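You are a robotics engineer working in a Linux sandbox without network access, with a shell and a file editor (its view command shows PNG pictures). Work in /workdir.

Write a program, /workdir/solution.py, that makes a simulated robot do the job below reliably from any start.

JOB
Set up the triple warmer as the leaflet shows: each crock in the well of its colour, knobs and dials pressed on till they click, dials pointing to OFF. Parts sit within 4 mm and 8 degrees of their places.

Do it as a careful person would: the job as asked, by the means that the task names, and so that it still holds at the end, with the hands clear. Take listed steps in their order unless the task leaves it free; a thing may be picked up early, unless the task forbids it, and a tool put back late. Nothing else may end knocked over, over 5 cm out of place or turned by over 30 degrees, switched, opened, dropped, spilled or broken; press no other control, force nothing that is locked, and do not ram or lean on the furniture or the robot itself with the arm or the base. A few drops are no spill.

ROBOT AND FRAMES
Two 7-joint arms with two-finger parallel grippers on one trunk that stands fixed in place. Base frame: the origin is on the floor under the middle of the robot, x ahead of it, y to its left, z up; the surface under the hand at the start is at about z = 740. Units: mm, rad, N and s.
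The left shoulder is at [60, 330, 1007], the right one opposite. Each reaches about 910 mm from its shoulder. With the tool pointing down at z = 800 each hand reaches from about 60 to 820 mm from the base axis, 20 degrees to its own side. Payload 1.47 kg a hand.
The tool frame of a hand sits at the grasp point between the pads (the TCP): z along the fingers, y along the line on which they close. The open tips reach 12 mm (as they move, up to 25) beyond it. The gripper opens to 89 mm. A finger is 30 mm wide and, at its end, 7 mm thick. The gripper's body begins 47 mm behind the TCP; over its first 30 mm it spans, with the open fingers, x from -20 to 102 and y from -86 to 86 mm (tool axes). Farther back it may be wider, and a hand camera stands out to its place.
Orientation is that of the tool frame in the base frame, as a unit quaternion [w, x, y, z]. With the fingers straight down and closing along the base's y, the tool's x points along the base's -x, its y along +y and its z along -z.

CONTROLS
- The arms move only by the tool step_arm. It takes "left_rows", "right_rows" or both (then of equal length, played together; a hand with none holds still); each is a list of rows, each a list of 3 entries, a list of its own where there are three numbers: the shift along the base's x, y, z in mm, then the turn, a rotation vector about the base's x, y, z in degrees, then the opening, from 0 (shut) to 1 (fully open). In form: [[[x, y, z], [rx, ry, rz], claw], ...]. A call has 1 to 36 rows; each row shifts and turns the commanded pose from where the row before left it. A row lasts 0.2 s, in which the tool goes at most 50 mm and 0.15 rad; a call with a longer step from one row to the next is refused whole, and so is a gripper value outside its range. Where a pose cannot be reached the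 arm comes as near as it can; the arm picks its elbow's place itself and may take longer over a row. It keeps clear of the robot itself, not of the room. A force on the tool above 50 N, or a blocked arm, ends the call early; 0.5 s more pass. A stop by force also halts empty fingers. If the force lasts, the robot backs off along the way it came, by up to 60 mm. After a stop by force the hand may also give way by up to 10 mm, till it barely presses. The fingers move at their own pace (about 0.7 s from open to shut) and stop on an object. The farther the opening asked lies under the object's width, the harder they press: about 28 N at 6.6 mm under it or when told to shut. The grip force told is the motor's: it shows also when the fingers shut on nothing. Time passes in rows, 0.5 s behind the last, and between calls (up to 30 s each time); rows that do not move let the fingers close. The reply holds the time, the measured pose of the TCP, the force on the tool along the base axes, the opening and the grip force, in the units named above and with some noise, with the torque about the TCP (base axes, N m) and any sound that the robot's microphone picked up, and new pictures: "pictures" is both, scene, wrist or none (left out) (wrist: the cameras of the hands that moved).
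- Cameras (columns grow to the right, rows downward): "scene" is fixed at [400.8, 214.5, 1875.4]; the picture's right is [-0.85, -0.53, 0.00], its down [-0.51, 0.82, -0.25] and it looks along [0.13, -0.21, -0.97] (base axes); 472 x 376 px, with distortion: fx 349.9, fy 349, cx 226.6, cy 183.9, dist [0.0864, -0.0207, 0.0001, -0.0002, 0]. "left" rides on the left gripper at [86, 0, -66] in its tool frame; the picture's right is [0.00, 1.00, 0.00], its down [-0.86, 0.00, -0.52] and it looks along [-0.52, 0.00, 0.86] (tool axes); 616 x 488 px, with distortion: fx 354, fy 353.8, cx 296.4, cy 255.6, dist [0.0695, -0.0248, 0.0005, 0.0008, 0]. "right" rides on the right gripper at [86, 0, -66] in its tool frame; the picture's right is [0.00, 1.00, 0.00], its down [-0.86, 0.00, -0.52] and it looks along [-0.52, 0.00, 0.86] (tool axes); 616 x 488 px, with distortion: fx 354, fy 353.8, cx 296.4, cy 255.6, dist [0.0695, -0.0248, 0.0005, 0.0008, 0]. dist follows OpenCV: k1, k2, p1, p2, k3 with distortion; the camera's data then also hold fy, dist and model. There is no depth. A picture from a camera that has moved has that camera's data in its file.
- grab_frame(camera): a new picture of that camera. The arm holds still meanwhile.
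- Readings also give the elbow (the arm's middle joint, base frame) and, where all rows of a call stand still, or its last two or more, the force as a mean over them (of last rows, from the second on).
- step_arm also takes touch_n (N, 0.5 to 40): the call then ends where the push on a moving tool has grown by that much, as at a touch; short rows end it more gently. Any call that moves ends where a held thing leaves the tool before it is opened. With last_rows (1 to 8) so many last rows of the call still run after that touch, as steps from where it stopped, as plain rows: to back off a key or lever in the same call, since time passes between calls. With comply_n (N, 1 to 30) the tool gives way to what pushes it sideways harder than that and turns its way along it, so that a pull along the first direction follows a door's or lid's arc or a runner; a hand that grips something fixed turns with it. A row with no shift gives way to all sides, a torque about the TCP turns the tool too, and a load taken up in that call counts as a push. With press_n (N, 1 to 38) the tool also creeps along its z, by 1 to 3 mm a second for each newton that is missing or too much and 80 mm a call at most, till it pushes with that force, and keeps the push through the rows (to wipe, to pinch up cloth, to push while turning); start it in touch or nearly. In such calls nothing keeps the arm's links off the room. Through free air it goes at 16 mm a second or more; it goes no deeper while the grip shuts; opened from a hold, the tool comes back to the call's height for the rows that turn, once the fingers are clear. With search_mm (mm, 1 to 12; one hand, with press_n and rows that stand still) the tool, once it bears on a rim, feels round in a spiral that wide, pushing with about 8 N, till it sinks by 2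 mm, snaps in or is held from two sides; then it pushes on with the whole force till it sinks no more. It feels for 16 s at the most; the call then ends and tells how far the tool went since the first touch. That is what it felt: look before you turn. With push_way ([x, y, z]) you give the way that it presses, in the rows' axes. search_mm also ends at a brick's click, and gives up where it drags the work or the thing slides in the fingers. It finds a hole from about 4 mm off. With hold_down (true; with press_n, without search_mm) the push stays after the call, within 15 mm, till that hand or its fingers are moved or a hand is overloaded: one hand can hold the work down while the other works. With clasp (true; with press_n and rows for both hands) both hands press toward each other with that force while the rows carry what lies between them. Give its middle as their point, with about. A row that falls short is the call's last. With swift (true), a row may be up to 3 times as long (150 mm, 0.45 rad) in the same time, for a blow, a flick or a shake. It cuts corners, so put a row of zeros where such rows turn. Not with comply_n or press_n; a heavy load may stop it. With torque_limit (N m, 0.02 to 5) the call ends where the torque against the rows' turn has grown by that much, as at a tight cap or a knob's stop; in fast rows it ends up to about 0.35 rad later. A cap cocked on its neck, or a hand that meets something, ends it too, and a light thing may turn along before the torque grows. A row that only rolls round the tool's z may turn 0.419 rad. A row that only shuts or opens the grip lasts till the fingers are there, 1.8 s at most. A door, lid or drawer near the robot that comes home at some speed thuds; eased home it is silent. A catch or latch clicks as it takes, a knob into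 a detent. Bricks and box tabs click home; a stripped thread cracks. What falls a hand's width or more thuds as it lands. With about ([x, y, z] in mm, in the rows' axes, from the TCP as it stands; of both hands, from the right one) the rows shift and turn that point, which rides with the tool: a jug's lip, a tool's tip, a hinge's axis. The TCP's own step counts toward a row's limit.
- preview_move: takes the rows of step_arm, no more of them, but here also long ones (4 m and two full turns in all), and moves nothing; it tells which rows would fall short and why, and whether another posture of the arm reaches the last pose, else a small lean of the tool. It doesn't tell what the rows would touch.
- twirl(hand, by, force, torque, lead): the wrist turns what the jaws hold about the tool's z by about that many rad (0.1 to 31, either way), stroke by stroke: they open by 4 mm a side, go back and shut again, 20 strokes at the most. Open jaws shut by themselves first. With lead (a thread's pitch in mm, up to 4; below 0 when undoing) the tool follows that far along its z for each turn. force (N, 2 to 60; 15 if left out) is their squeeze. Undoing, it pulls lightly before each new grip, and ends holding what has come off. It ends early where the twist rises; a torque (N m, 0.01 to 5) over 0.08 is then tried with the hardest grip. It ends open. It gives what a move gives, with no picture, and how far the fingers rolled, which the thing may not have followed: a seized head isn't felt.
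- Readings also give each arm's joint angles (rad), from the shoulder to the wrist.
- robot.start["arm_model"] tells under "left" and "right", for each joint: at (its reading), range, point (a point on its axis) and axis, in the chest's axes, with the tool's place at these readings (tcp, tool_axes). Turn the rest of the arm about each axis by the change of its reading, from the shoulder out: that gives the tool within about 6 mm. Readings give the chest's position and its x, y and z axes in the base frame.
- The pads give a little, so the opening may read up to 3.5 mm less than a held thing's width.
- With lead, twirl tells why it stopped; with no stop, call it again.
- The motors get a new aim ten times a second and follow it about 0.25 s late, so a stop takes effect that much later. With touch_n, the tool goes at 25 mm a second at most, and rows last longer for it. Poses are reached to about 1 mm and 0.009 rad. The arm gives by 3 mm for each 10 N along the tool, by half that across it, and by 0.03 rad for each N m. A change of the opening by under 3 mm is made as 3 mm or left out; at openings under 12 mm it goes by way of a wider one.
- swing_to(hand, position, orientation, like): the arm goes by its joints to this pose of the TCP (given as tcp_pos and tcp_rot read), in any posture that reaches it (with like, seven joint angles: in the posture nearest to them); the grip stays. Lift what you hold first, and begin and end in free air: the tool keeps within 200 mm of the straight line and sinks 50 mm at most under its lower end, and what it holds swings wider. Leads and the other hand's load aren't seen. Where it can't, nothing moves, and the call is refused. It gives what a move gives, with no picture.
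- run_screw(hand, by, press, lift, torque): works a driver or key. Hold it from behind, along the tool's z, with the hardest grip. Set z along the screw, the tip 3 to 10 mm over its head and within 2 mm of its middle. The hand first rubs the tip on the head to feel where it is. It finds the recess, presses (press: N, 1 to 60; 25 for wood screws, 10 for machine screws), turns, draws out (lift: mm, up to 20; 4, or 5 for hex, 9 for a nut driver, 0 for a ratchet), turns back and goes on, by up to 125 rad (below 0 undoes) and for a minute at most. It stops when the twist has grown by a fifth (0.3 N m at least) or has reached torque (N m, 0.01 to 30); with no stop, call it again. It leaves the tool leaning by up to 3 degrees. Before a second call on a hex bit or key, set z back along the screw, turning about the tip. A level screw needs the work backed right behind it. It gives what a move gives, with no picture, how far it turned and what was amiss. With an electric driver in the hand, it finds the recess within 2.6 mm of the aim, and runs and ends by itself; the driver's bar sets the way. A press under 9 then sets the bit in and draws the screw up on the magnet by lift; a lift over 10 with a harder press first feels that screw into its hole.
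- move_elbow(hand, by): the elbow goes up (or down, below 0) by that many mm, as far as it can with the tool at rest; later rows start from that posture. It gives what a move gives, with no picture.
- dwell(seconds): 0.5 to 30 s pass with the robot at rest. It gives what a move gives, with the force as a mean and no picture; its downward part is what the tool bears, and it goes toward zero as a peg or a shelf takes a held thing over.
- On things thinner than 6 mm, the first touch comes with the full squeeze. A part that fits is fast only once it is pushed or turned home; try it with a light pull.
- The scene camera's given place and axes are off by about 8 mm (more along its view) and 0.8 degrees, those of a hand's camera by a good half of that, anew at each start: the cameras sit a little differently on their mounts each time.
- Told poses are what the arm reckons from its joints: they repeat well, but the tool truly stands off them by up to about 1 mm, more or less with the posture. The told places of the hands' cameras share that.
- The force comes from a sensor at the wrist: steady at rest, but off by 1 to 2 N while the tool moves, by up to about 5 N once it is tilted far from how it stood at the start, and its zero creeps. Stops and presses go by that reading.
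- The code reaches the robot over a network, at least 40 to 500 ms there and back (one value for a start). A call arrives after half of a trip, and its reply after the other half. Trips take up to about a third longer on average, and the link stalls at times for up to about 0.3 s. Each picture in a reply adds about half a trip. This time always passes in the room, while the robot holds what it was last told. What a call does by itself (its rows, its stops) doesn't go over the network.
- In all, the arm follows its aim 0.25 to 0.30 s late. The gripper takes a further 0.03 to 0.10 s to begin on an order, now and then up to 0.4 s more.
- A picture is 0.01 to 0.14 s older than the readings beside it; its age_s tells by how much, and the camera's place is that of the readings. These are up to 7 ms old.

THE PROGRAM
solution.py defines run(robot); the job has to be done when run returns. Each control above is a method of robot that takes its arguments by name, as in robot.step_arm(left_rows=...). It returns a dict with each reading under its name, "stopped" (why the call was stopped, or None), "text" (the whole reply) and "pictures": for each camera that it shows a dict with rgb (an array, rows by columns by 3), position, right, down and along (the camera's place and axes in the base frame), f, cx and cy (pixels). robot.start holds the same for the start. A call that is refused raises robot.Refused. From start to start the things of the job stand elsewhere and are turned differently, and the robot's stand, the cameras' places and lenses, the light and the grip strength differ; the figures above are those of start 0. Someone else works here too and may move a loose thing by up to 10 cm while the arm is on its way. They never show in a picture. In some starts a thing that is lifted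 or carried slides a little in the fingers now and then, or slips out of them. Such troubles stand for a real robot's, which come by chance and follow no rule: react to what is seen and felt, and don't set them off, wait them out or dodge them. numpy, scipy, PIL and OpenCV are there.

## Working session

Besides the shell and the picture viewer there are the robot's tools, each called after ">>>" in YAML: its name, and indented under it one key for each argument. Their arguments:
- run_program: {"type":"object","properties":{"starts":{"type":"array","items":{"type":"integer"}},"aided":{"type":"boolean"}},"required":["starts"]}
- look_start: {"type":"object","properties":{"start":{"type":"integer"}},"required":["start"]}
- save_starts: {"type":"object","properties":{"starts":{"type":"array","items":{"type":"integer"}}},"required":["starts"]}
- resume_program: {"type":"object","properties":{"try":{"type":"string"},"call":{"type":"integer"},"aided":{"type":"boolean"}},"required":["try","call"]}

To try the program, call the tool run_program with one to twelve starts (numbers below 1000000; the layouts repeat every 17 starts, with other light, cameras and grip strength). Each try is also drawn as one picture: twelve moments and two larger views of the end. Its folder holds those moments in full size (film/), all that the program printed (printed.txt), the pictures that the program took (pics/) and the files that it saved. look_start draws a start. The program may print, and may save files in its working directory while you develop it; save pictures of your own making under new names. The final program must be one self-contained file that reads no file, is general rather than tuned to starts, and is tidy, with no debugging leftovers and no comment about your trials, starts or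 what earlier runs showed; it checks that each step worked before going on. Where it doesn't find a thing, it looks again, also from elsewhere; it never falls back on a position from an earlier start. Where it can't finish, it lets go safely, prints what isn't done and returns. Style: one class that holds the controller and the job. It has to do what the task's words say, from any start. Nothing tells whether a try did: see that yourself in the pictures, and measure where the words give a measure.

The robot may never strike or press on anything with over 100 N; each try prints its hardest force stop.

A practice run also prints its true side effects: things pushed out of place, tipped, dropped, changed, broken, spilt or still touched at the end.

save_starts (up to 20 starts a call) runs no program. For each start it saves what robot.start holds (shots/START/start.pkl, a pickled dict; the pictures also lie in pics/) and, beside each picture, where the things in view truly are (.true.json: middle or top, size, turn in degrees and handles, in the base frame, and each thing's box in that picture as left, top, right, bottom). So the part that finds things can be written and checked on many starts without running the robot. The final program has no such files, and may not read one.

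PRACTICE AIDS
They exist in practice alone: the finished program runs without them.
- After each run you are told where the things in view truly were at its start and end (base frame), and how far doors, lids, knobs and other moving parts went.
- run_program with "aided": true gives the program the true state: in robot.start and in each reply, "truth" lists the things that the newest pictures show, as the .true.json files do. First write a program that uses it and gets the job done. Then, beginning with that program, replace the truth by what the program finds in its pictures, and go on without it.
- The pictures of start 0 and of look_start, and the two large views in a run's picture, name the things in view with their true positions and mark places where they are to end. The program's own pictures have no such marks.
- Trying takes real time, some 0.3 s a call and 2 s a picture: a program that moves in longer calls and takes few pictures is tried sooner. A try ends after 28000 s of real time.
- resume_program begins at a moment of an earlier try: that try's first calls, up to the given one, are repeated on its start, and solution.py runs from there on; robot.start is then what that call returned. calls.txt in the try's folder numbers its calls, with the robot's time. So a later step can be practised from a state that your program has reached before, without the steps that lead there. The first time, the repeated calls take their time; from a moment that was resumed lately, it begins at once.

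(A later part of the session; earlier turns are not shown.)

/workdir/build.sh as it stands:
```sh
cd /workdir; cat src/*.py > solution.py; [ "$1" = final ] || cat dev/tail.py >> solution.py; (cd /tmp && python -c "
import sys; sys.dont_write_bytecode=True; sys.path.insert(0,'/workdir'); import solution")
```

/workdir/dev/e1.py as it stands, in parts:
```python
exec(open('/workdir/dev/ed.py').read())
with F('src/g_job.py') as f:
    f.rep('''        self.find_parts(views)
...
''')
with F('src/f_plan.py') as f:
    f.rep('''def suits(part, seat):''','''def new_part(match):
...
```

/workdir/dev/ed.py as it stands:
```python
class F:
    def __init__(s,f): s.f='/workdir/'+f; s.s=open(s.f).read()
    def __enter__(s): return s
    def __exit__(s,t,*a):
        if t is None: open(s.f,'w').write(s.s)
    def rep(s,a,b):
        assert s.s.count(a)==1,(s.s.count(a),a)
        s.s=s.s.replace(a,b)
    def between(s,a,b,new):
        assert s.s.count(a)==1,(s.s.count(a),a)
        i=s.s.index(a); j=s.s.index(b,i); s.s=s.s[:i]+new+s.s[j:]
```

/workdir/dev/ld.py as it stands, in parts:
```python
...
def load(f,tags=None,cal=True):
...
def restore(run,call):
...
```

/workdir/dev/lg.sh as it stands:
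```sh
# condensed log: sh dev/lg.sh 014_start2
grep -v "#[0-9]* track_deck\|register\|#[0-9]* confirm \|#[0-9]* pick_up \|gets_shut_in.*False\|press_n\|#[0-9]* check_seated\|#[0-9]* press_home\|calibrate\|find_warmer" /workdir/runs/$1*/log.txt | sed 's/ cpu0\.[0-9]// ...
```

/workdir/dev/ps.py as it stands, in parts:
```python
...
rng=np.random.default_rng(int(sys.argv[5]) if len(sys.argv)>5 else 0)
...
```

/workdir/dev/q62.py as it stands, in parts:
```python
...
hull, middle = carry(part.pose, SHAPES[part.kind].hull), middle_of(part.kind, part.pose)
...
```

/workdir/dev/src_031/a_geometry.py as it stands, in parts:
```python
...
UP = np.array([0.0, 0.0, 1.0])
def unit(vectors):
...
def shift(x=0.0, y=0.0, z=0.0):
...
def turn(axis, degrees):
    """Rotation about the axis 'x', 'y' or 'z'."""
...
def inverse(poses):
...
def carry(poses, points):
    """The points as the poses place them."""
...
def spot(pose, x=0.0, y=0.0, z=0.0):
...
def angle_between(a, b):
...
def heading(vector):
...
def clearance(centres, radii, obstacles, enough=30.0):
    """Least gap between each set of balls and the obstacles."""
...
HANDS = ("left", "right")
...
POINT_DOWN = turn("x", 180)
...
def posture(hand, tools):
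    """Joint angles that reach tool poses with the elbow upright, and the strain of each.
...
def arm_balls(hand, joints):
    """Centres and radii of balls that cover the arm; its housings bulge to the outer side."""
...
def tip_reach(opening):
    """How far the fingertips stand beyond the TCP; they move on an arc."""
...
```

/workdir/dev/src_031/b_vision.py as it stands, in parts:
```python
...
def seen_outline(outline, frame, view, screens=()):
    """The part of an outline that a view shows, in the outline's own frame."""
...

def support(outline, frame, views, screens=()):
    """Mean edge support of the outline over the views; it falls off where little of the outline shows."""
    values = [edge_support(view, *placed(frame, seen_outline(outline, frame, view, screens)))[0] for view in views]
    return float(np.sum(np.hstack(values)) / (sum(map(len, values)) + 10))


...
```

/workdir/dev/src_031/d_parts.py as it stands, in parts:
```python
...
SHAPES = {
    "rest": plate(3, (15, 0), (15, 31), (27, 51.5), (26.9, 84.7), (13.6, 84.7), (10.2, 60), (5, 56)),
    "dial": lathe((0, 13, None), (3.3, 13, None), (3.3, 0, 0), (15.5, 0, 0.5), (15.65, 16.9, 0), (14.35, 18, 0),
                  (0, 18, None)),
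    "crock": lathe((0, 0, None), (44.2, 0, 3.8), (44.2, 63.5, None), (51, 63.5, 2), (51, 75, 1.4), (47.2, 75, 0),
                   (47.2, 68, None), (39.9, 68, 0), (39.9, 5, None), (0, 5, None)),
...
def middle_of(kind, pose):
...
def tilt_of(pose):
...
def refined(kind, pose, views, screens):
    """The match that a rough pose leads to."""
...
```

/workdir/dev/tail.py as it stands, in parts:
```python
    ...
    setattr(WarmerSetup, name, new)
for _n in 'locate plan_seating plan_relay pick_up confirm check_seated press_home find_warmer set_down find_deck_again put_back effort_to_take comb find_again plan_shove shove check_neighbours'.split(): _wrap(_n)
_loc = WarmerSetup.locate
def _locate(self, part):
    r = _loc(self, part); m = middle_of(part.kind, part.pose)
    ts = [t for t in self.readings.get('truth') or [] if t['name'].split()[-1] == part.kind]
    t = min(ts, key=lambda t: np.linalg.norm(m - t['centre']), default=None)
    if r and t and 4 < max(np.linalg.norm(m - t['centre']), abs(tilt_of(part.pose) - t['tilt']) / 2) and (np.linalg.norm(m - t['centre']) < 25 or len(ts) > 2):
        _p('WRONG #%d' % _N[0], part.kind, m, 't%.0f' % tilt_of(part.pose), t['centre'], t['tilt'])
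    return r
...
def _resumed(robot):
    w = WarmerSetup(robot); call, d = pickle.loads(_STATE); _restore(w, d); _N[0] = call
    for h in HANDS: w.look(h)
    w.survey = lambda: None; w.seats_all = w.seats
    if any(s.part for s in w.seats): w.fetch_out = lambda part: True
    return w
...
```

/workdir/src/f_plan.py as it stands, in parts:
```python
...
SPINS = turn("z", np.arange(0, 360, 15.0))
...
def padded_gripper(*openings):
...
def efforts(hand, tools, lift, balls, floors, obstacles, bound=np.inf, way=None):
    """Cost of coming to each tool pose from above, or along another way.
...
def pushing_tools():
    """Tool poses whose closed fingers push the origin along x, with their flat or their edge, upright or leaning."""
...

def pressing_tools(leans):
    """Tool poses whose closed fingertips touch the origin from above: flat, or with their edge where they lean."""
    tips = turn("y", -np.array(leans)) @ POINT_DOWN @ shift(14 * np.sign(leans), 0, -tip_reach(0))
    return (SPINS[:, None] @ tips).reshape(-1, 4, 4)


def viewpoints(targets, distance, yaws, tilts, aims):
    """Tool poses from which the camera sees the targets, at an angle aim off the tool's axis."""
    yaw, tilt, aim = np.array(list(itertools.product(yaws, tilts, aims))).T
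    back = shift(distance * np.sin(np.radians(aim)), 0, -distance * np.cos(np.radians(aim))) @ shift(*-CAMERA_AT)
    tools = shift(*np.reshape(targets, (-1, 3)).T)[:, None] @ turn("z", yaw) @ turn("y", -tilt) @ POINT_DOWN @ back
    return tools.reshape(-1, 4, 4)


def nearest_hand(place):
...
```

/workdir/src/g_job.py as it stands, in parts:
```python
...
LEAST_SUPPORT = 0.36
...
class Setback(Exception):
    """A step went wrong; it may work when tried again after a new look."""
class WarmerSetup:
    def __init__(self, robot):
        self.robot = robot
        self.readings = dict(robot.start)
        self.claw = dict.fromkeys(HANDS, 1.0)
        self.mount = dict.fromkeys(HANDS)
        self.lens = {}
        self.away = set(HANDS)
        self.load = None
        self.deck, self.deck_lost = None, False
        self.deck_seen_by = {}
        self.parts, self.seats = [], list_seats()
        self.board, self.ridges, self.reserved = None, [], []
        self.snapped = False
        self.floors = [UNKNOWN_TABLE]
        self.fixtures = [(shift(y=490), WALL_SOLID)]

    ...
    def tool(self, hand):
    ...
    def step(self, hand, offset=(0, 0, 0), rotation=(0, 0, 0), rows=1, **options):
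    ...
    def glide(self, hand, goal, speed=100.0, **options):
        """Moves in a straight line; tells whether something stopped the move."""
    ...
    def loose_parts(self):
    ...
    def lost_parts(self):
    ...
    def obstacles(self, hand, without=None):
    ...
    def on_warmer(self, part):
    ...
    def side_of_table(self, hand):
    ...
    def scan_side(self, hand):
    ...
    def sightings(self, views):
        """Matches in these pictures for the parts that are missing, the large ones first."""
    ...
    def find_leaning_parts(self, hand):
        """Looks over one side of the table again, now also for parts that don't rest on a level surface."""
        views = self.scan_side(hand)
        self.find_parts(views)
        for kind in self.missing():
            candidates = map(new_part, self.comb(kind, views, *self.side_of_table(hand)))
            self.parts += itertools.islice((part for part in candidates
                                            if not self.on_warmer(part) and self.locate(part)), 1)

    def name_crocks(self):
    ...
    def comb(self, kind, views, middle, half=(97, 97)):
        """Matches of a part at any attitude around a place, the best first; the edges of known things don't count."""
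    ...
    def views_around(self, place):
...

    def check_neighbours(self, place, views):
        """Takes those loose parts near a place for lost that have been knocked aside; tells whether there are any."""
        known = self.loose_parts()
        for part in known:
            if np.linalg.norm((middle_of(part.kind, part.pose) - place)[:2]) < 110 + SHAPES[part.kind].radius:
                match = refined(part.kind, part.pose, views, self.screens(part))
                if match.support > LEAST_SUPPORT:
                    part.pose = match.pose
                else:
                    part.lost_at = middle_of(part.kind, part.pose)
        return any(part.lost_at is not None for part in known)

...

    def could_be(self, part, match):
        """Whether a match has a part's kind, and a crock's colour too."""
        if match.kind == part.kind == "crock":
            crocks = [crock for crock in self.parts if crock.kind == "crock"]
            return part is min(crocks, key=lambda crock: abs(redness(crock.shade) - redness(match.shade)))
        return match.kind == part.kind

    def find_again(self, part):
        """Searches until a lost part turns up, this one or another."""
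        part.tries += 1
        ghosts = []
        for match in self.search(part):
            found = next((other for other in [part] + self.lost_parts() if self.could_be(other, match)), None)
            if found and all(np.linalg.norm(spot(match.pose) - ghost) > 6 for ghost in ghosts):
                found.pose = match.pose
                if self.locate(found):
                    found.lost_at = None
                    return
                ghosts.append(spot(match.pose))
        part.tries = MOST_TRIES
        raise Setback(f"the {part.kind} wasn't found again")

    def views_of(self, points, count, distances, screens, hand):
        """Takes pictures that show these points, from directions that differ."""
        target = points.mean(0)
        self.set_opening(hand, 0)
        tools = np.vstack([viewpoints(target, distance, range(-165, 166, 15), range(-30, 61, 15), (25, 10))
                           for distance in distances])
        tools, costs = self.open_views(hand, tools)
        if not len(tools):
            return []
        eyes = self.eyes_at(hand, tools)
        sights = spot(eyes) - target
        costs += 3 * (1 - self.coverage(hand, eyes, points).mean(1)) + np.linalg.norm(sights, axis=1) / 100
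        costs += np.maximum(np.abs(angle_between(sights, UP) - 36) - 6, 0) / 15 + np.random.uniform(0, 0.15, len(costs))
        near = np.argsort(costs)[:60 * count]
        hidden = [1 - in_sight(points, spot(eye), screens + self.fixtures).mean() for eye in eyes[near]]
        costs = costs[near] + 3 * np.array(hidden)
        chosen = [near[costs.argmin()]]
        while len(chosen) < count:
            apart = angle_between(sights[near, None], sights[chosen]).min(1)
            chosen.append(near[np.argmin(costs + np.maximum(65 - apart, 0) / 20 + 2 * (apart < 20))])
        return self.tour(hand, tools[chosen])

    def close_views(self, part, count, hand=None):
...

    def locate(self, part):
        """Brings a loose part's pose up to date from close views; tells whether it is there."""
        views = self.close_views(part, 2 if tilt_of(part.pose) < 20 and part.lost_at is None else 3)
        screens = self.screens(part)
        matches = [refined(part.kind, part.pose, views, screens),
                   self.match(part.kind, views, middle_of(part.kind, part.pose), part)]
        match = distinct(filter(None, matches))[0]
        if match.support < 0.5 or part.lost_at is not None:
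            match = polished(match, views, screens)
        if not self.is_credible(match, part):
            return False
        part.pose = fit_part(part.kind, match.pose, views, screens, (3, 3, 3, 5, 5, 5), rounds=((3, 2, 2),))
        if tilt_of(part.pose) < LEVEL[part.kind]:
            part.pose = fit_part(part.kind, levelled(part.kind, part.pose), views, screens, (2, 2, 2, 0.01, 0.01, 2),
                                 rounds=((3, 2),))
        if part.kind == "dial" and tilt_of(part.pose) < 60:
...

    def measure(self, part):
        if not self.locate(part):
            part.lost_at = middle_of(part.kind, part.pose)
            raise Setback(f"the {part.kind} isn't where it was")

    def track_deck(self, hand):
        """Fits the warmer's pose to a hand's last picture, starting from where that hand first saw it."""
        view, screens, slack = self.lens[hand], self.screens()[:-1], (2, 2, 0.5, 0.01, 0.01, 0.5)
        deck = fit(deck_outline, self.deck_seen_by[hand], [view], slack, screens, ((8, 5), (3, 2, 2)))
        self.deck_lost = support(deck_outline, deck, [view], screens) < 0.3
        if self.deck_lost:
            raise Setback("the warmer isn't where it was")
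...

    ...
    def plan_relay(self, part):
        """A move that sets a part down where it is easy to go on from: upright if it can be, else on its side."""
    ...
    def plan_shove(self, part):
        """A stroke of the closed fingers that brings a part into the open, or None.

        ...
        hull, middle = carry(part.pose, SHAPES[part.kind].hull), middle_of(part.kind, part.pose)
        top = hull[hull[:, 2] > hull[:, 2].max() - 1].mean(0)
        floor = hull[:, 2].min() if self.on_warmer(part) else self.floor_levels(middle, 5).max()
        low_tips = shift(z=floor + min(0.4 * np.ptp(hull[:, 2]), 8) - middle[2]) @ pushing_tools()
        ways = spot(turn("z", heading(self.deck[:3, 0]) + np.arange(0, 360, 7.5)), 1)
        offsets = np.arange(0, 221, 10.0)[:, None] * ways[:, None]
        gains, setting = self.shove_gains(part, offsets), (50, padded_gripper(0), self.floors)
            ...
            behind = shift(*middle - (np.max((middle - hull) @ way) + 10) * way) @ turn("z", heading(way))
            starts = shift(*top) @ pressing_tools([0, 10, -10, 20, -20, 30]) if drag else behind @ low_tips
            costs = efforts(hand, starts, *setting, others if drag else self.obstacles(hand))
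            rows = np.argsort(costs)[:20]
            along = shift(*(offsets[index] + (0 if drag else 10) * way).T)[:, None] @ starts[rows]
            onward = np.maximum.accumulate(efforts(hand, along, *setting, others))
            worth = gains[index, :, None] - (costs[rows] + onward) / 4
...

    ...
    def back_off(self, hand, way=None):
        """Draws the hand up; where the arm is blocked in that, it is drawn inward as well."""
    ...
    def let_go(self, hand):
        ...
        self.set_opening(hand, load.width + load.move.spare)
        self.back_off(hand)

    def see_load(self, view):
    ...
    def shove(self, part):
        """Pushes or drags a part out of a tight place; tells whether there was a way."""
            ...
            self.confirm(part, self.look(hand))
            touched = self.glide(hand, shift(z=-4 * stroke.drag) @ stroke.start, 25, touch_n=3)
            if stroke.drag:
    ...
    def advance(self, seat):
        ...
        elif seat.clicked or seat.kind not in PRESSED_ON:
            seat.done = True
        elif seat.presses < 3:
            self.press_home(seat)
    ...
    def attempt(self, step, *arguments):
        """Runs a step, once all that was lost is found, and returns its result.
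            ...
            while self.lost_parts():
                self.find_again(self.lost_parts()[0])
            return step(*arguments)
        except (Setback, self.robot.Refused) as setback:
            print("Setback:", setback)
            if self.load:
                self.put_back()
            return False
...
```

```bash
cd /workdir && cp -r src dev/src_040 && cat > dev/e70.py <<'E'
exec(open('/workdir/dev/ed.py').read())
with F('src/g_job.py') as f:
    f.rep("        self.snapped = False\n        self.floors", "        self.snapped = False\n        self.setbacks = 0\n        self.floors")
    f.rep("""            self.parts += itertools.islice((part for part in candidates
                                            if not self.on_warmer(part) and self.locate(part)), 1)
""","""            self.parts += itertools.islice((part for part in candidates if not self.on_warmer(part)
                                            and self.locate(part, self.close_views(part, 3))), 1)
""")
    f.between("    def check_neighbours(","    def could_be(",'''    def check_neighbours(self, views):
        """Takes those loose parts for lost that these pictures should show but don't."""
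        for part in self.loose_parts():
            outline, screens = SHAPES[part.kind].outline, self.screens(part)
            near = [view for view in views if shows_well(view, outline, part.pose, screens)]
            if near:
                match = refined(part.kind, part.pose, near, screens)
                if support(outline, match.pose, near, screens) < (0.2 if len(near) == 1 else 0.3):
                    part.lost_at = middle_of(part.kind, part.pose)
                elif len(near) > 2 and match.support > LEAST_SUPPORT:
                    part.pose = match.pose

    def search(self, part):
        """Matches for a lost part: around where it was lost, then on the whole table, then on and by the warmer."""
        views = self.views_around(part.lost_at)
        self.check_neighbours(views)
        yield from self.comb(part.kind, views, part.lost_at)
        yield from self.sightings(views)
        for hand in sorted(HANDS, key=lambda hand: hand != nearest_hand(part.lost_at)):
            views = self.scan_side(hand)
            self.check_neighbours(views)
            yield from self.sightings(views)
            yield from self.comb(part.kind, views, *self.side_of_table(hand))
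        places = carry(self.deck, [(x, y, 0) for x in (-110, 90) for y in (-200, 0, 200)])
        for place in sorted(places, key=lambda place: np.linalg.norm(place - part.lost_at)):
            yield from self.comb(part.kind, self.views_around(place), place)

''')
    f.rep("                if self.locate(found):\n","                if self.locate(found, self.close_views(found, 3)):\n")
    f.rep('''        """Takes pictures that show these points, from directions that differ."""''','''        """Takes pictures that show these points, from directions that differ; after setbacks, from new ones."""''')
    f.rep("""        costs += np.maximum(np.abs(angle_between(sights, UP) - 36) - 6, 0) / 15 + np.random.uniform(0, 0.15, len(costs))
""","""        costs += np.maximum(np.abs(angle_between(sights, UP) - 36) - 6, 0) / 15
        costs += unit(sights) @ spot(turn("z", np.random.uniform(0, 360)), min(0.1 + 0.3 * self.setbacks, 1.5))
""")
    f.rep('''    def locate(self, part):
        """Brings a loose part's pose up to date from close views; tells whether it is there."""
        views = self.close_views(part, 2 if tilt_of(part.pose) < 20 and part.lost_at is None else 3)
''','''    def locate(self, part, views):
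        """Brings a loose part's pose up to date from close views; tells whether it is there."""
''')
    f.between("    def measure(","    def track_deck(",'''    def measure(self, part):
        """Checks that a part and those around it are where they were last seen."""
        views = self.close_views(part, 2 if tilt_of(part.pose) < 20 and not self.setbacks else 3)
        if not self.locate(part, views):
            part.lost_at = middle_of(part.kind, part.pose)
        self.check_neighbours(views)
        for other in [part] + self.lost_parts():
            if other.lost_at is not None:
                raise Setback(f"the {other.kind} isn't where it was")

''')
    f.rep("            seat.done = True\n","            seat.done, self.setbacks = True, 0\n")
    f.rep("""                self.find_again(self.lost_parts()[0])
""","""                self.find_again(max(self.lost_parts(), key=lambda part: SHAPES[part.kind].radius))
""")
    f.rep("""            print("Setback:", setback)
""","""            print("Setback:", setback)
            self.setbacks += 1
""")
    f.rep("""        low_tips = shift(z=floor + min(0.4 * np.ptp(hull[:, 2]), 8) - middle[2]) @ pushing_tools()
""","""        low_tips = shift(z=floor + min(0.4 * np.ptp(hull[:, 2]), 8) - middle[2]) @ pushing_tools()
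        high_tips = shift(*top) @ pressing_tools(range(-60, 61, 10), (0, 25, -25))
""")
    f.rep("""            starts = shift(*top) @ pressing_tools([0, 10, -10, 20, -20, 30]) if drag else behind @ low_tips
            costs = efforts(hand, starts, *setting, others if drag else self.obstacles(hand))
""","""            starts = high_tips if drag else behind @ low_tips
            costs = efforts(hand, starts, *setting, others if drag else self.obstacles(hand), way=UP)
""")
    f.rep("efforts(hand, along, *setting, others))","efforts(hand, along, *setting, others, way=UP))")
with F('src/f_plan.py') as f:
    f.between("def pressing_tools(","def viewpoints(",'''def pressing_tools(leans, rolls=(0,)):
    """Tool poses whose closed fingertips touch the origin from above: flat, or with their lowest edge or corner."""
    lean, roll = np.array(list(itertools.product(leans, rolls))).T
    tools = turn("y", -lean) @ turn("z", roll) @ POINT_DOWN
    lowest = -np.sign(tools[:, 2, :2].round(6)) * (14, 6)
    return (SPINS[:, None] @ tools @ shift(*-lowest.T, -tip_reach(0))).reshape(-1, 4, 4)


''')
with F('src/b_vision.py') as f:
    f.rep('''def support(outline, frame''','''def shows_well(view, outline, frame, screens):
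    """Whether a view shows most of an outline, and from near by."""
    eye = spot(inverse(frame) @ view.eye)
    return np.linalg.norm(eye) < 360 and len(seen_outline(outline, frame, view, screens)[0]) > 0.7 * len(outline(eye)[0])


def support(outline, frame''')
with F('dev/tail.py') as f:
    f.rep("def _locate(self, part):\n    r = _loc(self, part);","def _locate(self, part, views):\n    r = _loc(self, part, views);")
    f.rep(" shove check_neighbours'"," shove measure'")
E
python dev/e70.py && cat > dev/q64.py <<'E'
exec(open('/workdir/dev/ld.py').read())
new=pressing_tools([8,-8,16,0,40]); leans=[8,-8,16,0,40]
tips = turn("y", -np.array(leans)) @ POINT_DOWN @ shift(14 * np.sign(leans), 0, -tip_reach(0))
print(np.abs(new-(SPINS[:, None] @ tips).reshape(-1, 4, 4)).max())
w=restore('040_start143',595); w.setbacks=0
part=min([q for q in w.parts if q.kind=='knob'],key=lambda q:np.linalg.norm(spot(q.pose)-[716,14,752]))
t=time.time(); s=w.plan_shove(part); print(time.time()-t, s)
E
OMP_NUM_THREADS=1 python dev/q64.py; python dev/lint.py; cat dev/ps.py
```

```text
2.6645352591003757e-15
1.3985602855682373 namespace(hand='left', drag=True, start=array([[  0.  ,   1.  ,   0.  , 726.5 ],
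       [  0.77,   0.  ,  -0.64,  39.95],
       [ -0.64,   0.  ,  -0.77, 799.54],
       [  0.  ,   0.  ,   0.  ,   1.  ]]), end=array([[  0.  ,   1.  ,   0.  , 743.9 ],
       [  0.77,   0.  ,  -0.64, 158.68],
       [ -0.64,   0.  ,  -0.77, 799.54],
       [  0.  ,   0.  ,   0.  ,   1.  ]]), goal=array([738.48, 145.23, 755.12]))
unused local deck_outline {'eye'}
unused def __init__
b_vision.py 154     return np.linalg.norm(eye) < 360 and len(seen_outline(outline, frame, view, screens)[0]) > 0.7 * len(outline(eye)[0])
# planning simulator: python dev/ps.py kind tilt n where(table|deck) [seed]
exec(open('dev/ld.py').read())
import os
kind,tilt,n,where=sys.argv[1],float(sys.argv[2]),int(sys.argv[3]),sys.argv[4]
rng=np.random.default_rng(int(sys.argv[5]) if len(sys.argv)>5 else 0)
def states(kind):
    out=[]
    for f in sorted(glob.glob('runs/019*/s/0*.pkl')+glob.glob('runs/02[1-9]*/s/0*.pkl')):
        d=pickle.load(open(f,'rb')); s=next((s for s in d['seats'] if not s.done),None)
        if s and s.kind==kind and s.part is None and all(p.lost_at is None for p in d['parts']) and len(d['parts'])==16: out.append((f.split('/')[1],int(f[-8:-4])))
    return out
S=states(kind); res=[]
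def fd(p): return '(%d %d %d t%d)'%(*spot(p),tilt_of(p))
while len(res)<n:
    run,call=S[rng.integers(len(S))]; w=restore(run,call)
    if w.board is not None: w.ridges=[(w.board @ shift(x, y), RIDGE_SOLID) for x in (-6.5, 6.5) for y in HOLDERS]
    for p in w.parts: p.tries=0; p.places=[]
    seat=next(s for s in w.seats if not s.done); part=w.parts_for(seat)[0]
    for _ in range(2000):
        f=rng.random(); c=(1-f)*spot(part.pose)+f*spot(w.seat_pose(seat))+rng.normal(0,60,3)
        if os.environ.get('NEAR') and not 0<WARMER_BLOCK(spot(inverse(w.deck),*c)*[1,1,0]-[0,0,30])<SHAPES[kind].radius+20: continue
        lv_=w.floor_levels(c,SHAPES[kind].radius*.5); z=lv_.max()
        if (z>800)!=(where=='deck') or len(lv_)>1: continue
        pose=shift(c[0],c[1],z)@turn('z',rng.random()*360)@stance(kind,tilt,0); h=carry(pose,SHAPES[kind].hull)
        if clearance(h,np.zeros(len(h)),w.screens(part)+w.floors+w.fixtures)>-.6: break
    else: continue
    part.pose=pose; loc=spot(inverse(w.deck),*middle_of(kind,pose)); txt='%s deck(%d %d) ax%d '%(run[4:],loc[0],loc[1],heading(pose[:3,2])); ok=0; t=time.time()
    for k in range(1,7):
        m=w.plan_seating(part,seat)
        if m: txt+='SEAT %s c%.1f w%d tl%d>%d'%(m.hand[0],m.cost,m.grip.width,180-tilt_of(m.pick),180-tilt_of(m.put)); ok=k; break
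        m=w.plan_relay(part)
        if not m:
            s=w.plan_shove(part)
            if not s: txt+='STUCK'; break
            o=s.goal-middle_of(kind,part.pose); part.pose=shift(*o)@part.pose; txt+="{%s %d %d}"%("drag" if s.drag else "shove",*o[:2]); continue
        part.pose=m.put@inverse(m.pick)@part.pose; part.places.append(spot(part.pose))
        txt+='[%s c%.1f w%d tl%d>%d]%s '%(m.hand[0],m.cost,m.grip.width,180-tilt_of(m.pick),180-tilt_of(m.put),fd(part.pose))
        t0=tilt_of(part.pose)
        if kind!='rest':
            t1=0 if t0<30 else RESTING_TILTS[kind][-2] if kind in('knob','cup','dial') else t0
            part.pose=shift(*middle_of(kind,part.pose)[:2],w.floor_levels(spot(part.pose),1).max())@stance(kind,t1,heading(part.pose[:3,2]) if t1 else 0)
    res.append(ok)
    if not ok or ok>2+(tilt>150) or os.environ.get('V'): print(txt,'%.0fs'%(time.time()-t))
print(kind,tilt,where,'moves',np.bincount(res))
```

```bash
cd /workdir && cat > dev/e71.py <<'E'
exec(open('/workdir/dev/ed.py').read())
with F('src/b_vision.py') as f:
    f.rep("""    return np.linalg.norm(eye) < 360 and len(seen_outline(outline, frame, view, screens)[0]) > 0.7 * len(outline(eye)[0])
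""","""    seen = seen_outline(outline, frame, view, screens)
    return np.linalg.norm(eye) < 360 and len(seen[0]) > 0.7 * len(outline(eye)[0])
""")
with F('dev/ps.py') as f:
    f.rep("        if os.environ.get('NEAR')","        if os.environ.get('BEHIND'): c=spot(w.deck,rng.uniform(105,170),rng.uniform(-190,190))\n        if os.environ.get('NEAR')")
E
python dev/e71.py; cat dev/res.sh; sh dev/res.sh 040_start143 595; (BEHIND=1 V=1 OMP_NUM_THREADS=1 timeout 500 python dev/ps.py knob 77 14 table 1)
```

```text
# sh dev/res.sh 018_start6 CALL [extra.py] : build a solution that resumes from the state saved at that call
cd /workdir; sh build.sh; python - "$1" "$2" <<'P'
import sys,pickle,glob
f=glob.glob('/workdir/runs/%s*/s/%04d.pkl'%(sys.argv[1],int(sys.argv[2])))[0]
open('/workdir/solution.py','a').write('\n_STATE = %r\n'%pickle.dumps((int(sys.argv[2]),pickle.load(open(f,'rb'))),2))
P
[ -z "$3" ] || cat $3 >> solution.py
start66 deck(132 124) ax147 [l c7.4 w30 tl15>58](514 323 752 t11) SEAT l c0.1 w30 tl9>9 4s
start71 deck(126 109) ax109 {shove 3 -9}{shove 0 9}{shove 0 9}{shove 0 9}{shove 0 9}{shove 0 59} 68s
start44 deck(153 -83) ax174 STUCK 13s
start65 deck(122 -128) ax-10 STUCK 12s
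start63 deck(164 -174) ax-169 {drag -26 -64}[r c5.0 w30 tl30>37](511 -322 752 t11) SEAT r c0.5 w30 tl9>9 16s
start71 deck(143 -91) ax-57 [r c2.7 w30 tl47>30](488 -468 749 t0) SEAT r c0.1 w30 tl9>9 5s
start69 deck(149 109) ax68 {shove -17 138}[l c4.6 w30 tl7>58](511 389 752 t11) SEAT l c0.1 w30 tl9>9 17s
start71 deck(160 143) ax169 {shove -1 9}[r c6.2 w30 tl2>68](488 -471 752 t11) SEAT r c0.1 w30 tl9>9 16s
start72 deck(123 -108) ax-129 STUCK 12s
start54 deck(163 -29) ax-147 [l c8.5 w30 tl14>68](490 192 752 t12) SEAT r c0.1 w30 tl9>9 5s
start89 deck(147 -96) ax-83 STUCK 10s
start36 deck(115 -47) ax114 STUCK 15s
start36 deck(132 -149) ax-132 {drag 0 -89}[r c3.0 w30 tl47>30](490 -457 749 t0) SEAT r c0.1 w30 tl9>10 16s
start77 deck(120 -92) ax26 {drag 3 -169}[r c1.2 w30 tl12>5](477 -498 765 t85) [r c2.2 w30 tl41>39](490 189 749 t0) SEAT r c0.1 w30 tl9>9 31s
knob 77.0 table moves [6 0 3 4 1]
```

>>> resume_program:
  try: "040_start143"
  call: 595

```text
start 143: the program ran to its end; ended at 1063 s after 3 calls; force stops 0; side effects: none; picture: runs/041_start143/film.png
truly, at the start (base frame, mm): triple warmer middle [608.0, -103.0, 780.0], turned -90.0 degrees; small red crock middle [555.0, 177.0, 787.0], turned -90.0 degrees; small lid middle [432.0, -531.0, 764.0], turned -72.0 degrees; lid rest middle [435.0, 17.0, 792.0], turned -90.0 degrees; small cream crock middle [699.0, 282.0, 787.0], turned 134.0 degrees; small lid middle [503.0, -380.0, 764.0], turned -86.0 degrees; lid rest middle [435.0, -68.0, 792.0], turned -90.0 degrees; small green crock middle [447.0, 376.0, 783.0], turned 114.0 degrees; small lid middle [621.0, -382.0, 764.0], turned -99.0 degrees; lid rest middle [435.0, -153.0, 792.0], turned -90.0 degrees; spoon cup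 middle [538.0, -523.0, 781.0], turned -43.0 degrees; lid knob middle [574.0, -636.0, 753.0], turned 141.0 degrees; grey dial middle [557.0, 380.0, 749.0], turned -3.0 degrees; lid knob middle [366.0, -331.0, 753.0], turned 57.0 degrees; grey dial middle [566.0, 330.0, 759.0], turned -111.0 degrees; lid knob middle [642.0, -595.0, 753.0], turned -17.0 degrees
truly, at the end (base frame, mm): triple warmer middle [608.0, -103.0, 780.0], turned -90.0 degrees; small red crock middle [621.0, 15.0, 799.0], turned 40.0 degrees; small lid middle [622.0, -223.0, 844.0], turned -65.0 degrees; lid rest middle [690.0, 15.0, 830.0], turned -90.0 degrees; small cream crock middle [621.0, -103.0, 799.0], turned 104.0 degrees; small lid middle [622.0, -104.0, 844.0], turned 179.0 degrees; lid rest middle [689.0, -104.0, 830.0], turned -90.0 degrees; small green crock middle [621.0, -223.0, 799.0], turned -1.0 degrees; small lid middle [620.0, 15.0, 844.0], turned 27.0 degrees; lid rest middle [686.0, -224.0, 831.0], turned -91.0 degrees; spoon cup middle [538.0, -523.0, 781.0], turned -43.0 degrees; lid knob middle [574.0, -636.0, 753.0], turned 141.0 degrees; grey dial middle [540.0, 17.0, 817.0], turned -90.0 degrees; lid knob middle [620.0, 15.0, 858.0], turned -33.0 degrees; grey dial middle [539.0, -103.0, 817.0], turned -91.0 degrees; lid knob middle [720.0, 27.0, 754.0], turned -173.0 degrees
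Not done: cream knob, green knob, cup
```

```bash
cd /workdir && sed -i 's/w.survey = lambda: None/w.survey = lambda: True/' dev/tail.py && sh dev/res.sh 040_start143 595; cat > dev/q65.py <<'E'
exec(open('/workdir/dev/ld.py').read())
def st(run):
    for f in sorted(glob.glob('runs/0[12]*_%s/s/0*.pkl'%run))[::-1]:
        d=pickle.load(open(f,'rb')); s=next((s for s in d['seats'] if not s.done),None)
        if s and s.kind=='knob' and s.part is None: return restore(f.split('/')[1],int(f[-8:-4]))
R=(turn('z',np.arange(0,360,10.))[:,None,None]@turn('y',np.arange(0,80,8.))[None,:,None]@turn('z',np.arange(0,360,15.))[None,None]@POINT_DOWN).reshape(-1,4,4)
lowest=-np.sign(R[:,2,:2].round(6))*(14,6); R=R@shift(*-lowest.T,-tip_reach(0))
for run,x,y in (('start44',153,-83),('start65',122,-128),('start72',123,-108),('start89',147,-96),('start36',115,-47)):
    w=st(run); part=[p for p in w.loose_parts() if p.kind=='knob'][0]
    top=spot(w.deck,x,y,-68+30); print(run,spot(w.deck),heading(w.deck[:3,0]).round(),'leaf',spot(inverse(w.deck)@w.fixtures[-1][0]),top)
    for hand in HANDS:
        T=shift(*top)@R
        j,s=posture(hand,T); ok=np.isfinite(s)
        b=padded_gripper(0)
        gp=clearance(carry(T[ok],b[:,:3]),b[:,3],w.floors+w.obstacles(hand,part)); ga=clearance(*arm_balls(hand,j[ok]),w.obstacles(hand,part))
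        good=(gp>1)&(ga>8)
        print('  ',hand,ok.sum(),good.sum(),'best',np.minimum(gp,ga-7).max(initial=-99).round(1))
        for t,a,b2,s2 in sorted(zip(T[ok][good],gp[good],ga[good],s[ok][good]),key=lambda x:-x[1])[:3]: print('      tilt %.0f az %.0f roll %.2f gap %.1f arm %.0f strain %.1f'%(angle_between(t[:3,2],-UP),heading(-t[:3,2]),t[2,1],a,b2,s2), t[:3,0])
E
OMP_NUM_THREADS=1 python dev/q65.py
```

```text
start44 [619.1   46.28 807.54] 2.0 leaf [195.26 -12.49 -67.64] [774.85 -31.47 769.6 ]
   left 1027 5 best 3.2
      tilt 48 az 100 roll 0.37 gap 3.2 arm 12 strain 1.0 [ 0.59 -0.48  0.64]
      tilt 24 az 140 roll 0.29 gap 3.0 arm 30 strain 1.0 [0.95 0.13 0.29]
      tilt 32 az 110 roll -0.53 gap 2.6 arm 30 strain 1.8 [-0.94 -0.34 -0.  ]
   right 1422 4 best 3.9
      tilt 16 az -150 roll -0.27 gap 3.9 arm 30 strain 1.0 [ 0.7  -0.71  0.07]
      tilt 40 az -100 roll -0.32 gap 3.5 arm 30 strain 0.8 [0.61 0.57 0.56]
      tilt 16 az -160 roll -0.24 gap 2.6 arm 30 strain 1.0 [ 0.75 -0.65  0.14]
start65 [655.73  40.98 808.26] -0.0 leaf [187.36  41.04 -68.3 ] [777.44 -87.3  770.28]
   left 519 0 best -15.6
   right 1749 8 best 4.8
      tilt 56 az -100 roll -0.80 gap 4.8 arm 30 strain 0.8 [ 0.98 -0.03  0.21]
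      tilt 56 az -100 roll 0.72 gap 3.5 arm 30 strain 1.1 [-0.9  -0.12 -0.41]
      tilt 64 az -100 roll -0.87 gap 3.2 arm 30 strain 1.0 [ 0.97 -0.06  0.23]
start72 [655.96  90.6  808.61] 0.0 leaf [179.83  11.05 -68.7 ] [779.15 -17.23 770.75]
   left 1085 0 best -9.7
   right 1277 0 best -3.9
start89 [655.67  92.59 808.58] 0.0 leaf [180.76  10.79 -68.71] [803.3   -2.51 770.73]
   left 706 0 best -5.1
   right 737 0 best -4.8
start36 [605.38 -57.67 807.45] -0.0 leaf [194.2  -10.22 -67.47] [ 720.36 -104.72  769.47]
   left 1235 0 best -11.6
   right 4066 3 best 4.1
      tilt 8 az -100 roll -0.13 gap 4.1 arm 30 strain 0.6 [1.   0.08 0.04]
      tilt 8 az -140 roll 0.10 gap 1.3 arm 30 strain 1.3 [-0.99  0.09 -0.1 ]
      tilt 8 az -90 roll -0.13 gap 1.1 arm 30 strain 0.7 [0.97 0.26 0.04]
```

>>> resume_program:
  try: "040_start143"
  call: 595

```text
start 143: the program ran to its end; ended at 1939 s after 370 calls; force stops 0; side effects: none; picture: runs/042_start143/film.png
truly, at the start (base frame, mm): triple warmer middle [608.0, -103.0, 780.0], turned -90.0 degrees; small red crock middle [555.0, 177.0, 787.0], turned -90.0 degrees; small lid middle [432.0, -531.0, 764.0], turned -72.0 degrees; lid rest middle [435.0, 17.0, 792.0], turned -90.0 degrees; small cream crock middle [699.0, 282.0, 787.0], turned 134.0 degrees; small lid middle [503.0, -380.0, 764.0], turned -86.0 degrees; lid rest middle [435.0, -68.0, 792.0], turned -90.0 degrees; small green crock middle [447.0, 376.0, 783.0], turned 114.0 degrees; small lid middle [621.0, -382.0, 764.0], turned -99.0 degrees; lid rest middle [435.0, -153.0, 792.0], turned -90.0 degrees; spoon cup middle [538.0, -523.0, 781.0], turned -43.0 degrees; lid knob middle [574.0, -636.0, 753.0], turned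 141.0 degrees; grey dial middle [557.0, 380.0, 749.0], turned -3.0 degrees; lid knob middle [366.0, -331.0, 753.0], turned 57.0 degrees; grey dial middle [566.0, 330.0, 759.0], turned -111.0 degrees; lid knob middle [642.0, -595.0, 753.0], turned -17.0 degrees
truly, at the end (base frame, mm): triple warmer middle [608.0, -103.0, 780.0], turned -90.0 degrees; small red crock middle [621.0, 15.0, 799.0], turned 40.0 degrees; small lid middle [622.0, -223.0, 844.0], turned -65.0 degrees; lid rest middle [690.0, 16.0, 830.0], turned -91.0 degrees; small cream crock middle [621.0, -103.0, 799.0], turned 104.0 degrees; small lid middle [621.0, -103.0, 844.0], turned 179.0 degrees; lid rest middle [689.0, -104.0, 830.0], turned -90.0 degrees; small green crock middle [621.0, -223.0, 799.0], turned -1.0 degrees; small lid middle [620.0, 15.0, 844.0], turned 27.0 degrees; lid rest middle [686.0, -224.0, 831.0], turned -91.0 degrees; spoon cup middle [546.0, -163.0, 814.0], turned 69.0 degrees; lid knob middle [621.0, -103.0, 858.0], turned 155.0 degrees; grey dial middle [540.0, 17.0, 817.0], turned -90.0 degrees; lid knob middle [620.0, 15.0, 858.0], turned -33.0 degrees; grey dial middle [539.0, -103.0, 817.0], turned -91.0 degrees; lid knob middle [724.0, 12.0, 754.0], turned -74.0 degrees
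Setback: there is no way to take the knob
Setback: there is no way to take the knob
Setback: there is no way to take the knob
Setback: there is no way to take the knob
Not done: green knob
```

```bash
cd /workdir && sh dev/lg.sh 042_start143 240 | grep -v "sits_in\|see_load\|measure" | head -70
```

```text
#606 locate knob<716.0 14.1 752.5 t75.5 h70> [view2 view3 view4] -> True 
#606 plan_seating knob<716.0 14.1 752.5 t75.6 h70> cream knob ->  
#606 plan_relay knob<716.0 14.1 752.5 t75.6 h70> ->   cpu12.0
#606 plan_shove knob<716.0 14.1 752.5 t75.6 h70> -> push(left <725.7 39.2 800.7 t140.0 h90> <743.1 158.0 800.7 t140.0 h90>)  cpu1.3
   #610 T3 <726.0 39.5 798.5 t140.1 h90> F [ 0.7 -0.6  1.6] op 0.0 stop11
#613 shove knob<716.6 14.9 752.5 t75.6 h70> -> True  cpu1.6
#623 comb knob [view6 view7 view8 view9 view10] [739.  143.  723.9] -> [knob<716.1 18.8 755.8 t98.7 h-75> s0.46]  cpu9.0
#632 locate knob<716.0 19.7 756.7 t94.2 h-55> [view11 view12 view13] -> True 
#632 find_again knob<716.0 19.7 756.7 t94.2 h-55> ->   cpu11.3
#639 locate knob<573.7 -637.4 767.1 t176.5 h-180> [view14 view15 view16] -> True 
#639 plan_seating knob<574.1 -637.3 767.1 t176.8 h-180> cream knob ->  
#639 plan_relay knob<574.1 -637.3 767.1 t176.8 h-180> -> move(right c3.8 lean-160 w21 sp14 pick<576.0 -632.5 777.1 t162.7 h-107> put<443.7 -460.5 784.9 t132.0 h-120>)  cpu10.6
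#653 set_down <443.7 -460.5 784.9 t132.0 h-120> ->  
#660 locate knob<438.7 -463.8 760.1 t75.7 h41> [view19 view20 view21] -> True 
#660 plan_seating knob<438.7 -463.9 760.0 t75.8 h41> cream knob ->  
#660 plan_relay knob<438.7 -463.9 760.0 t75.8 h41> -> move(right c2.0 lean40 w30 sp14 pick<457.2 -446.3 782.6 t144.2 h44> put<459.3 146.2 785.0 t152.0 h120>)  cpu4.3
   #673 T3 <457.9 147.2 784.7 t152.6 h120> F [-0.2  1.1 -2. ] op 29.6 stop8
#675 set_down <459.3 146.2 785.0 t152.0 h120> ->  
#681 locate knob<457.9 152.5 749.2 t0.0 h0> [view24 view25] -> True 
#681 plan_seating knob<457.9 152.5 749.2 t0.0 h0> cream knob -> move(right c0.0 lean0 w30 sp14 pick<457.9 152.5 783.2 t180.0 h13> put<622.3 -104.7 878.0 t179.9 h-70>) 
   #697 T4 <621.8 -103.8 878.3 t178.1 h-70> F [ 0.  -0.3  0.4] op 29.6 stop8
   #705 T3 <629.2 -112.1 898.2 t171.9 h-52> F [-0.2 -0.3  1. ] op 0.0 stop5
#718 locate knob<716.3 19.5 758.0 t99.5 h-78> [view32 view33 view34] -> True 
#718 plan_seating knob<716.4 19.4 757.8 t98.2 h-74> green knob ->  
#718 plan_relay knob<716.4 19.4 757.8 t98.2 h-74> ->   cpu10.5
#718 plan_shove knob<716.4 19.4 757.8 t98.2 h-74> ->   cpu2.6
#718 shove knob<716.4 19.4 757.8 t98.2 h-74> -> False  cpu2.6
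#727 locate knob<716.4 19.4 757.1 t93.9 h-116> [view35 view36 view37] -> True 
#727 plan_seating knob<716.4 19.4 757.1 t93.8 h-116> green knob ->  
#727 plan_relay knob<716.4 19.4 757.1 t93.8 h-116> ->   cpu10.4
#727 plan_shove knob<716.4 19.4 757.1 t93.8 h-116> -> push(left <725.0 38.6 798.7 t150.0 h-118> <741.1 147.4 798.7 t150.0 h-118>)  cpu1.2
#734 shove knob<716.5 19.4 757.1 t93.8 h-116> -> True  cpu1.5
#744 comb knob [view39 view40 view41 view42 view43] [735.8 137.6 726.5] -> [knob<716.8 19.5 758.1 t98.3 h-105> s0.52]  cpu6.6
#752 locate knob<716.0 19.3 756.7 t95.5 h-101> [view44 view45 view46] -> True 
#752 find_again knob<716.0 19.3 756.7 t95.5 h-101> ->   cpu8.9
#760 locate knob<716.3 19.4 757.3 t93.8 h-96> [view47 view48 view49] -> True 
#760 plan_seating knob<716.5 19.3 757.5 t93.8 h-96> green knob ->  
#760 plan_relay knob<716.5 19.3 757.5 t93.8 h-96> ->   cpu10.5
#760 plan_shove knob<716.5 19.3 757.5 t93.8 h-96> -> push(left <724.6 38.7 799.0 t150.0 h-118> <740.7 147.5 799.0 t150.0 h-118>)  cpu1.1
   #764 T3 <724.6 39.0 797.4 t149.8 h-118> F [ 0.5 -0.5  0.7] op 0.0 stop11
#767 shove knob<716.7 19.2 757.5 t93.8 h-96> -> True  cpu1.4
#777 comb knob [view51 view52 view53 view54 view55] [736.5 137.5 726.6] -> [knob<721.5 9.3 750.6 t74.4 h52> s0.42]  cpu6.6
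#785 locate knob<721.8 9.1 751.4 t76.3 h52> [view56 view57 view58] -> True 
#785 find_again knob<721.8 9.1 751.4 t76.3 h52> ->   cpu8.7
#794 locate knob<721.8 8.8 751.2 t76.4 h52> [view59 view60 view61] -> True 
#794 plan_seating knob<721.8 8.8 751.1 t76.5 h51> green knob ->  
#794 plan_relay knob<721.8 8.8 751.1 t76.5 h51> ->   cpu10.9
#794 plan_shove knob<721.8 8.8 751.1 t76.5 h51> -> push(left <733.7 33.0 799.0 t140.0 h90> <754.1 171.6 799.0 t140.0 h90>)  cpu1.4
   #798 T3 <733.8 33.3 798.2 t140.2 h90> F [ 0.6 -0.8  1.5] op 0.0 stop11
#801 shove knob<721.6 7.9 751.2 t76.5 h51> -> True  cpu1.7
#811 comb knob [view63 view64 view65 view66 view67] [750.2 155.7 723.7] -> []  cpu7.7
#832 locate knob<715.3 9.3 751.2 t76.0 h17> [view74 view75 view76] -> True  cpu1.0
#832 find_again knob<715.3 9.3 751.2 t76.0 h17> ->   cpu17.9
#840 locate knob<715.2 9.4 750.6 t75.0 h3> [view77 view78 view79] -> True  cpu1.1
#840 plan_seating knob<715.2 9.4 750.7 t75.1 h3> green knob ->  
#840 plan_relay knob<715.2 9.4 750.7 t75.1 h3> ->   cpu13.2
#840 plan_shove knob<715.2 9.4 750.7 t75.1 h3> -> push(left <729.9 35.1 799.3 t130.0 h-54> <748.9 163.7 799.3 t130.0 h-54>)  cpu1.5
   #844 T3 <730.5 35.3 797.5 t130.3 h-54> F [ 0.9 -0.8  1.7] op 0.0 stop11
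#847 shove knob<715.2 9.4 750.7 t75.1 h3> -> True  cpu1.9
#858 comb knob [view81 view82 view83 view84 view85] [740.9 146.8 722.6] -> []  cpu8.6
#865 locate knob<557.3 -460.6 774.0 t166.5 h180> [view86 view87 view88] -> False 
#871 locate knob<575.4 -460.8 776.1 t163.8 h179> [view89 view90 view91] -> False 
#895 locate knob<722.1 -3.5 750.9 t77.6 h17> [view98 view99 view100] -> True 
#895 find_again knob<722.1 -3.5 750.9 t77.6 h17> ->   cpu21.8
#904 locate knob<721.7 -3.0 750.5 t77.8 h39> [view101 view102 view103] -> True 
#904 plan_seating knob<721.8 -3.0 750.5 t77.4 h38> green knob ->  
#904 plan_relay knob<721.8 -3.0 750.5 t77.4 h38> ->   cpu12.6
#904 plan_shove knob<721.8 -3.0 750.5 t77.4 h38> ->   cpu3.1
#904 shove knob<721.8 -3.0 750.5 t77.4 h38> -> False  cpu3.1
#912 locate knob<721.7 -3.5 750.5 t78.8 h39> [view104 view105 view106] -> True 
```

```bash
cd /workdir && cat > dev/e72.py <<'E'
exec(open('/workdir/dev/ed.py').read())
with F('src/g_job.py') as f:
    f.rep("""        top = hull[hull[:, 2] > hull[:, 2].max() - 1].mean(0)
""","")
    f.rep("""        high_tips = shift(*top) @ pressing_tools(range(-60, 61, 10), (0, 25, -25))
""","""        high_tips = shift(*middle[:2], hull[:, 2].max() - 2) @ pressing_tools(range(-60, 61, 10), (0, 25, -25))
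""")
    f.rep("starts = high_tips if drag else behind @ low_tips","starts = shift(*-3 * way) @ high_tips if drag else behind @ low_tips")
    f.between("            touched = self.glide(hand, shift(z=-4 * stroke.drag)","            self.back_off(hand)\n        return bool(stroke)",'''            touched = self.glide(hand, shift(z=-7 * stroke.drag) @ stroke.start, 25, touch_n=3)
            offset, press = spot(stroke.end) - spot(stroke.start), dict(press_n=5, push_way=[0, 0, -1])
            pieces = 1 + int(np.linalg.norm(offset) / 10)
            for piece in [0 * offset] + [offset / pieces] * pieces if stroke.drag else []:
                if self.tool(hand)[2, 3] > stroke.start[2, 3] - 10:
                    self.step(hand, piece, rows=3, **press)
            if not stroke.drag and not touched:
                self.glide(hand, stroke.end, 25, touch_n=6)
            part.lost_at = stroke.goal + (spot(self.tool(hand)) - spot(stroke.end)) * [1, 1, 0]
''')
E
python dev/e72.py; cat > dev/x_k.py <<'E'

def _hook(w):
    part=min([q for q in w.parts if q.kind=='knob'],key=lambda q:np.linalg.norm(spot(q.pose)-[716,14,752]))
    def go():
        w.measure(part)
        if w.plan_relay(part): return True
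        w.shove(part)
    any(w.attempt(go) for _ in range(4))
E
sh dev/res.sh 040_start143 595 dev/x_k.py
```

```text
(no output)
```

>>> resume_program:
  try: "040_start143"
  call: 595

```text
start 143: the program ran to its end; ended at 1174 s after 37 calls; force stops 0; side effects: none; picture: runs/043_start143/film.png
truly, at the start (base frame, mm): triple warmer middle [608.0, -103.0, 780.0], turned -90.0 degrees; small red crock middle [555.0, 177.0, 787.0], turned -90.0 degrees; small lid middle [432.0, -531.0, 764.0], turned -72.0 degrees; lid rest middle [435.0, 17.0, 792.0], turned -90.0 degrees; small cream crock middle [699.0, 282.0, 787.0], turned 134.0 degrees; small lid middle [503.0, -380.0, 764.0], turned -86.0 degrees; lid rest middle [435.0, -68.0, 792.0], turned -90.0 degrees; small green crock middle [447.0, 376.0, 783.0], turned 114.0 degrees; small lid middle [621.0, -382.0, 764.0], turned -99.0 degrees; lid rest middle [435.0, -153.0, 792.0], turned -90.0 degrees; spoon cup middle [538.0, -523.0, 781.0], turned -43.0 degrees; lid knob middle [574.0, -636.0, 753.0], turned 141.0 degrees; grey dial middle [557.0, 380.0, 749.0], turned -3.0 degrees; lid knob middle [366.0, -331.0, 753.0], turned 57.0 degrees; grey dial middle [566.0, 330.0, 759.0], turned -111.0 degrees; lid knob middle [642.0, -595.0, 753.0], turned -17.0 degrees
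truly, at the end (base frame, mm): triple warmer middle [608.0, -103.0, 780.0], turned -90.0 degrees; small red crock middle [621.0, 15.0, 799.0], turned 40.0 degrees; small lid middle [622.0, -223.0, 844.0], turned -65.0 degrees; lid rest middle [690.0, 15.0, 830.0], turned -90.0 degrees; small cream crock middle [621.0, -103.0, 799.0], turned 104.0 degrees; small lid middle [622.0, -104.0, 844.0], turned 179.0 degrees; lid rest middle [689.0, -104.0, 830.0], turned -90.0 degrees; small green crock middle [621.0, -223.0, 799.0], turned -1.0 degrees; small lid middle [620.0, 15.0, 844.0], turned 27.0 degrees; lid rest middle [686.0, -224.0, 831.0], turned -91.0 degrees; spoon cup middle [538.0, -523.0, 781.0], turned -43.0 degrees; lid knob middle [574.0, -636.0, 753.0], turned 141.0 degrees; grey dial middle [540.0, 17.0, 817.0], turned -90.0 degrees; lid knob middle [620.0, 15.0, 858.0], turned -33.0 degrees; grey dial middle [539.0, -103.0, 817.0], turned -91.0 degrees; lid knob middle [720.0, 27.0, 754.0], turned -173.0 degrees
```

```bash
cd /workdir && cut -c1-220 runs/043_start143/log.txt | grep -v "measure\|find_again" | head -70
```

```text
1078 #606 locate knob<716.2 14.2 751.7 t75.7 h44> [view2 view3 view4] -> True  cpu0.9
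1078 #606 plan_relay knob<716.1 14.3 751.7 t75.7 h44> ->   cpu11.3
1078 #606 plan_shove knob<716.1 14.3 751.7 t75.7 h44> ->   cpu2.8
1078 #606 shove knob<716.1 14.3 751.7 t75.7 h44> -> False  cpu2.8
1108 #614 locate knob<716.0 13.8 751.5 t79.8 h60> [view5 view6 view7] -> True  cpu0.9
1108 #614 plan_relay knob<716.0 13.7 751.5 t79.6 h60> ->   cpu10.6
1108 #614 plan_shove knob<716.0 13.7 751.5 t79.6 h60> ->   cpu2.7
1108 #614 shove knob<716.0 13.7 751.5 t79.6 h60> -> False  cpu2.7
1140 #623 locate knob<716.1 13.9 751.6 t78.3 h95> [view8 view9 view10] -> True  cpu0.9
1140 #623 plan_relay knob<716.1 13.9 751.6 t78.3 h94> ->   cpu11.1
1140 #623 plan_shove knob<716.1 13.9 751.6 t78.3 h94> ->   cpu2.8
1140 #623 shove knob<716.1 13.9 751.6 t78.3 h94> -> False  cpu2.8
1173 #632 locate knob<716.2 14.3 751.8 t76.1 h90> [view11 view12 view13] -> True  cpu0.3
1173 #632 plan_relay knob<716.2 14.4 751.8 t76.1 h90> ->   cpu10.6
1173 #632 plan_shove knob<716.2 14.4 751.8 t76.1 h90> ->   cpu2.5
1173 #632 shove knob<716.2 14.4 751.8 t76.1 h90> -> False  cpu2.5
cpu 61.658625854
```

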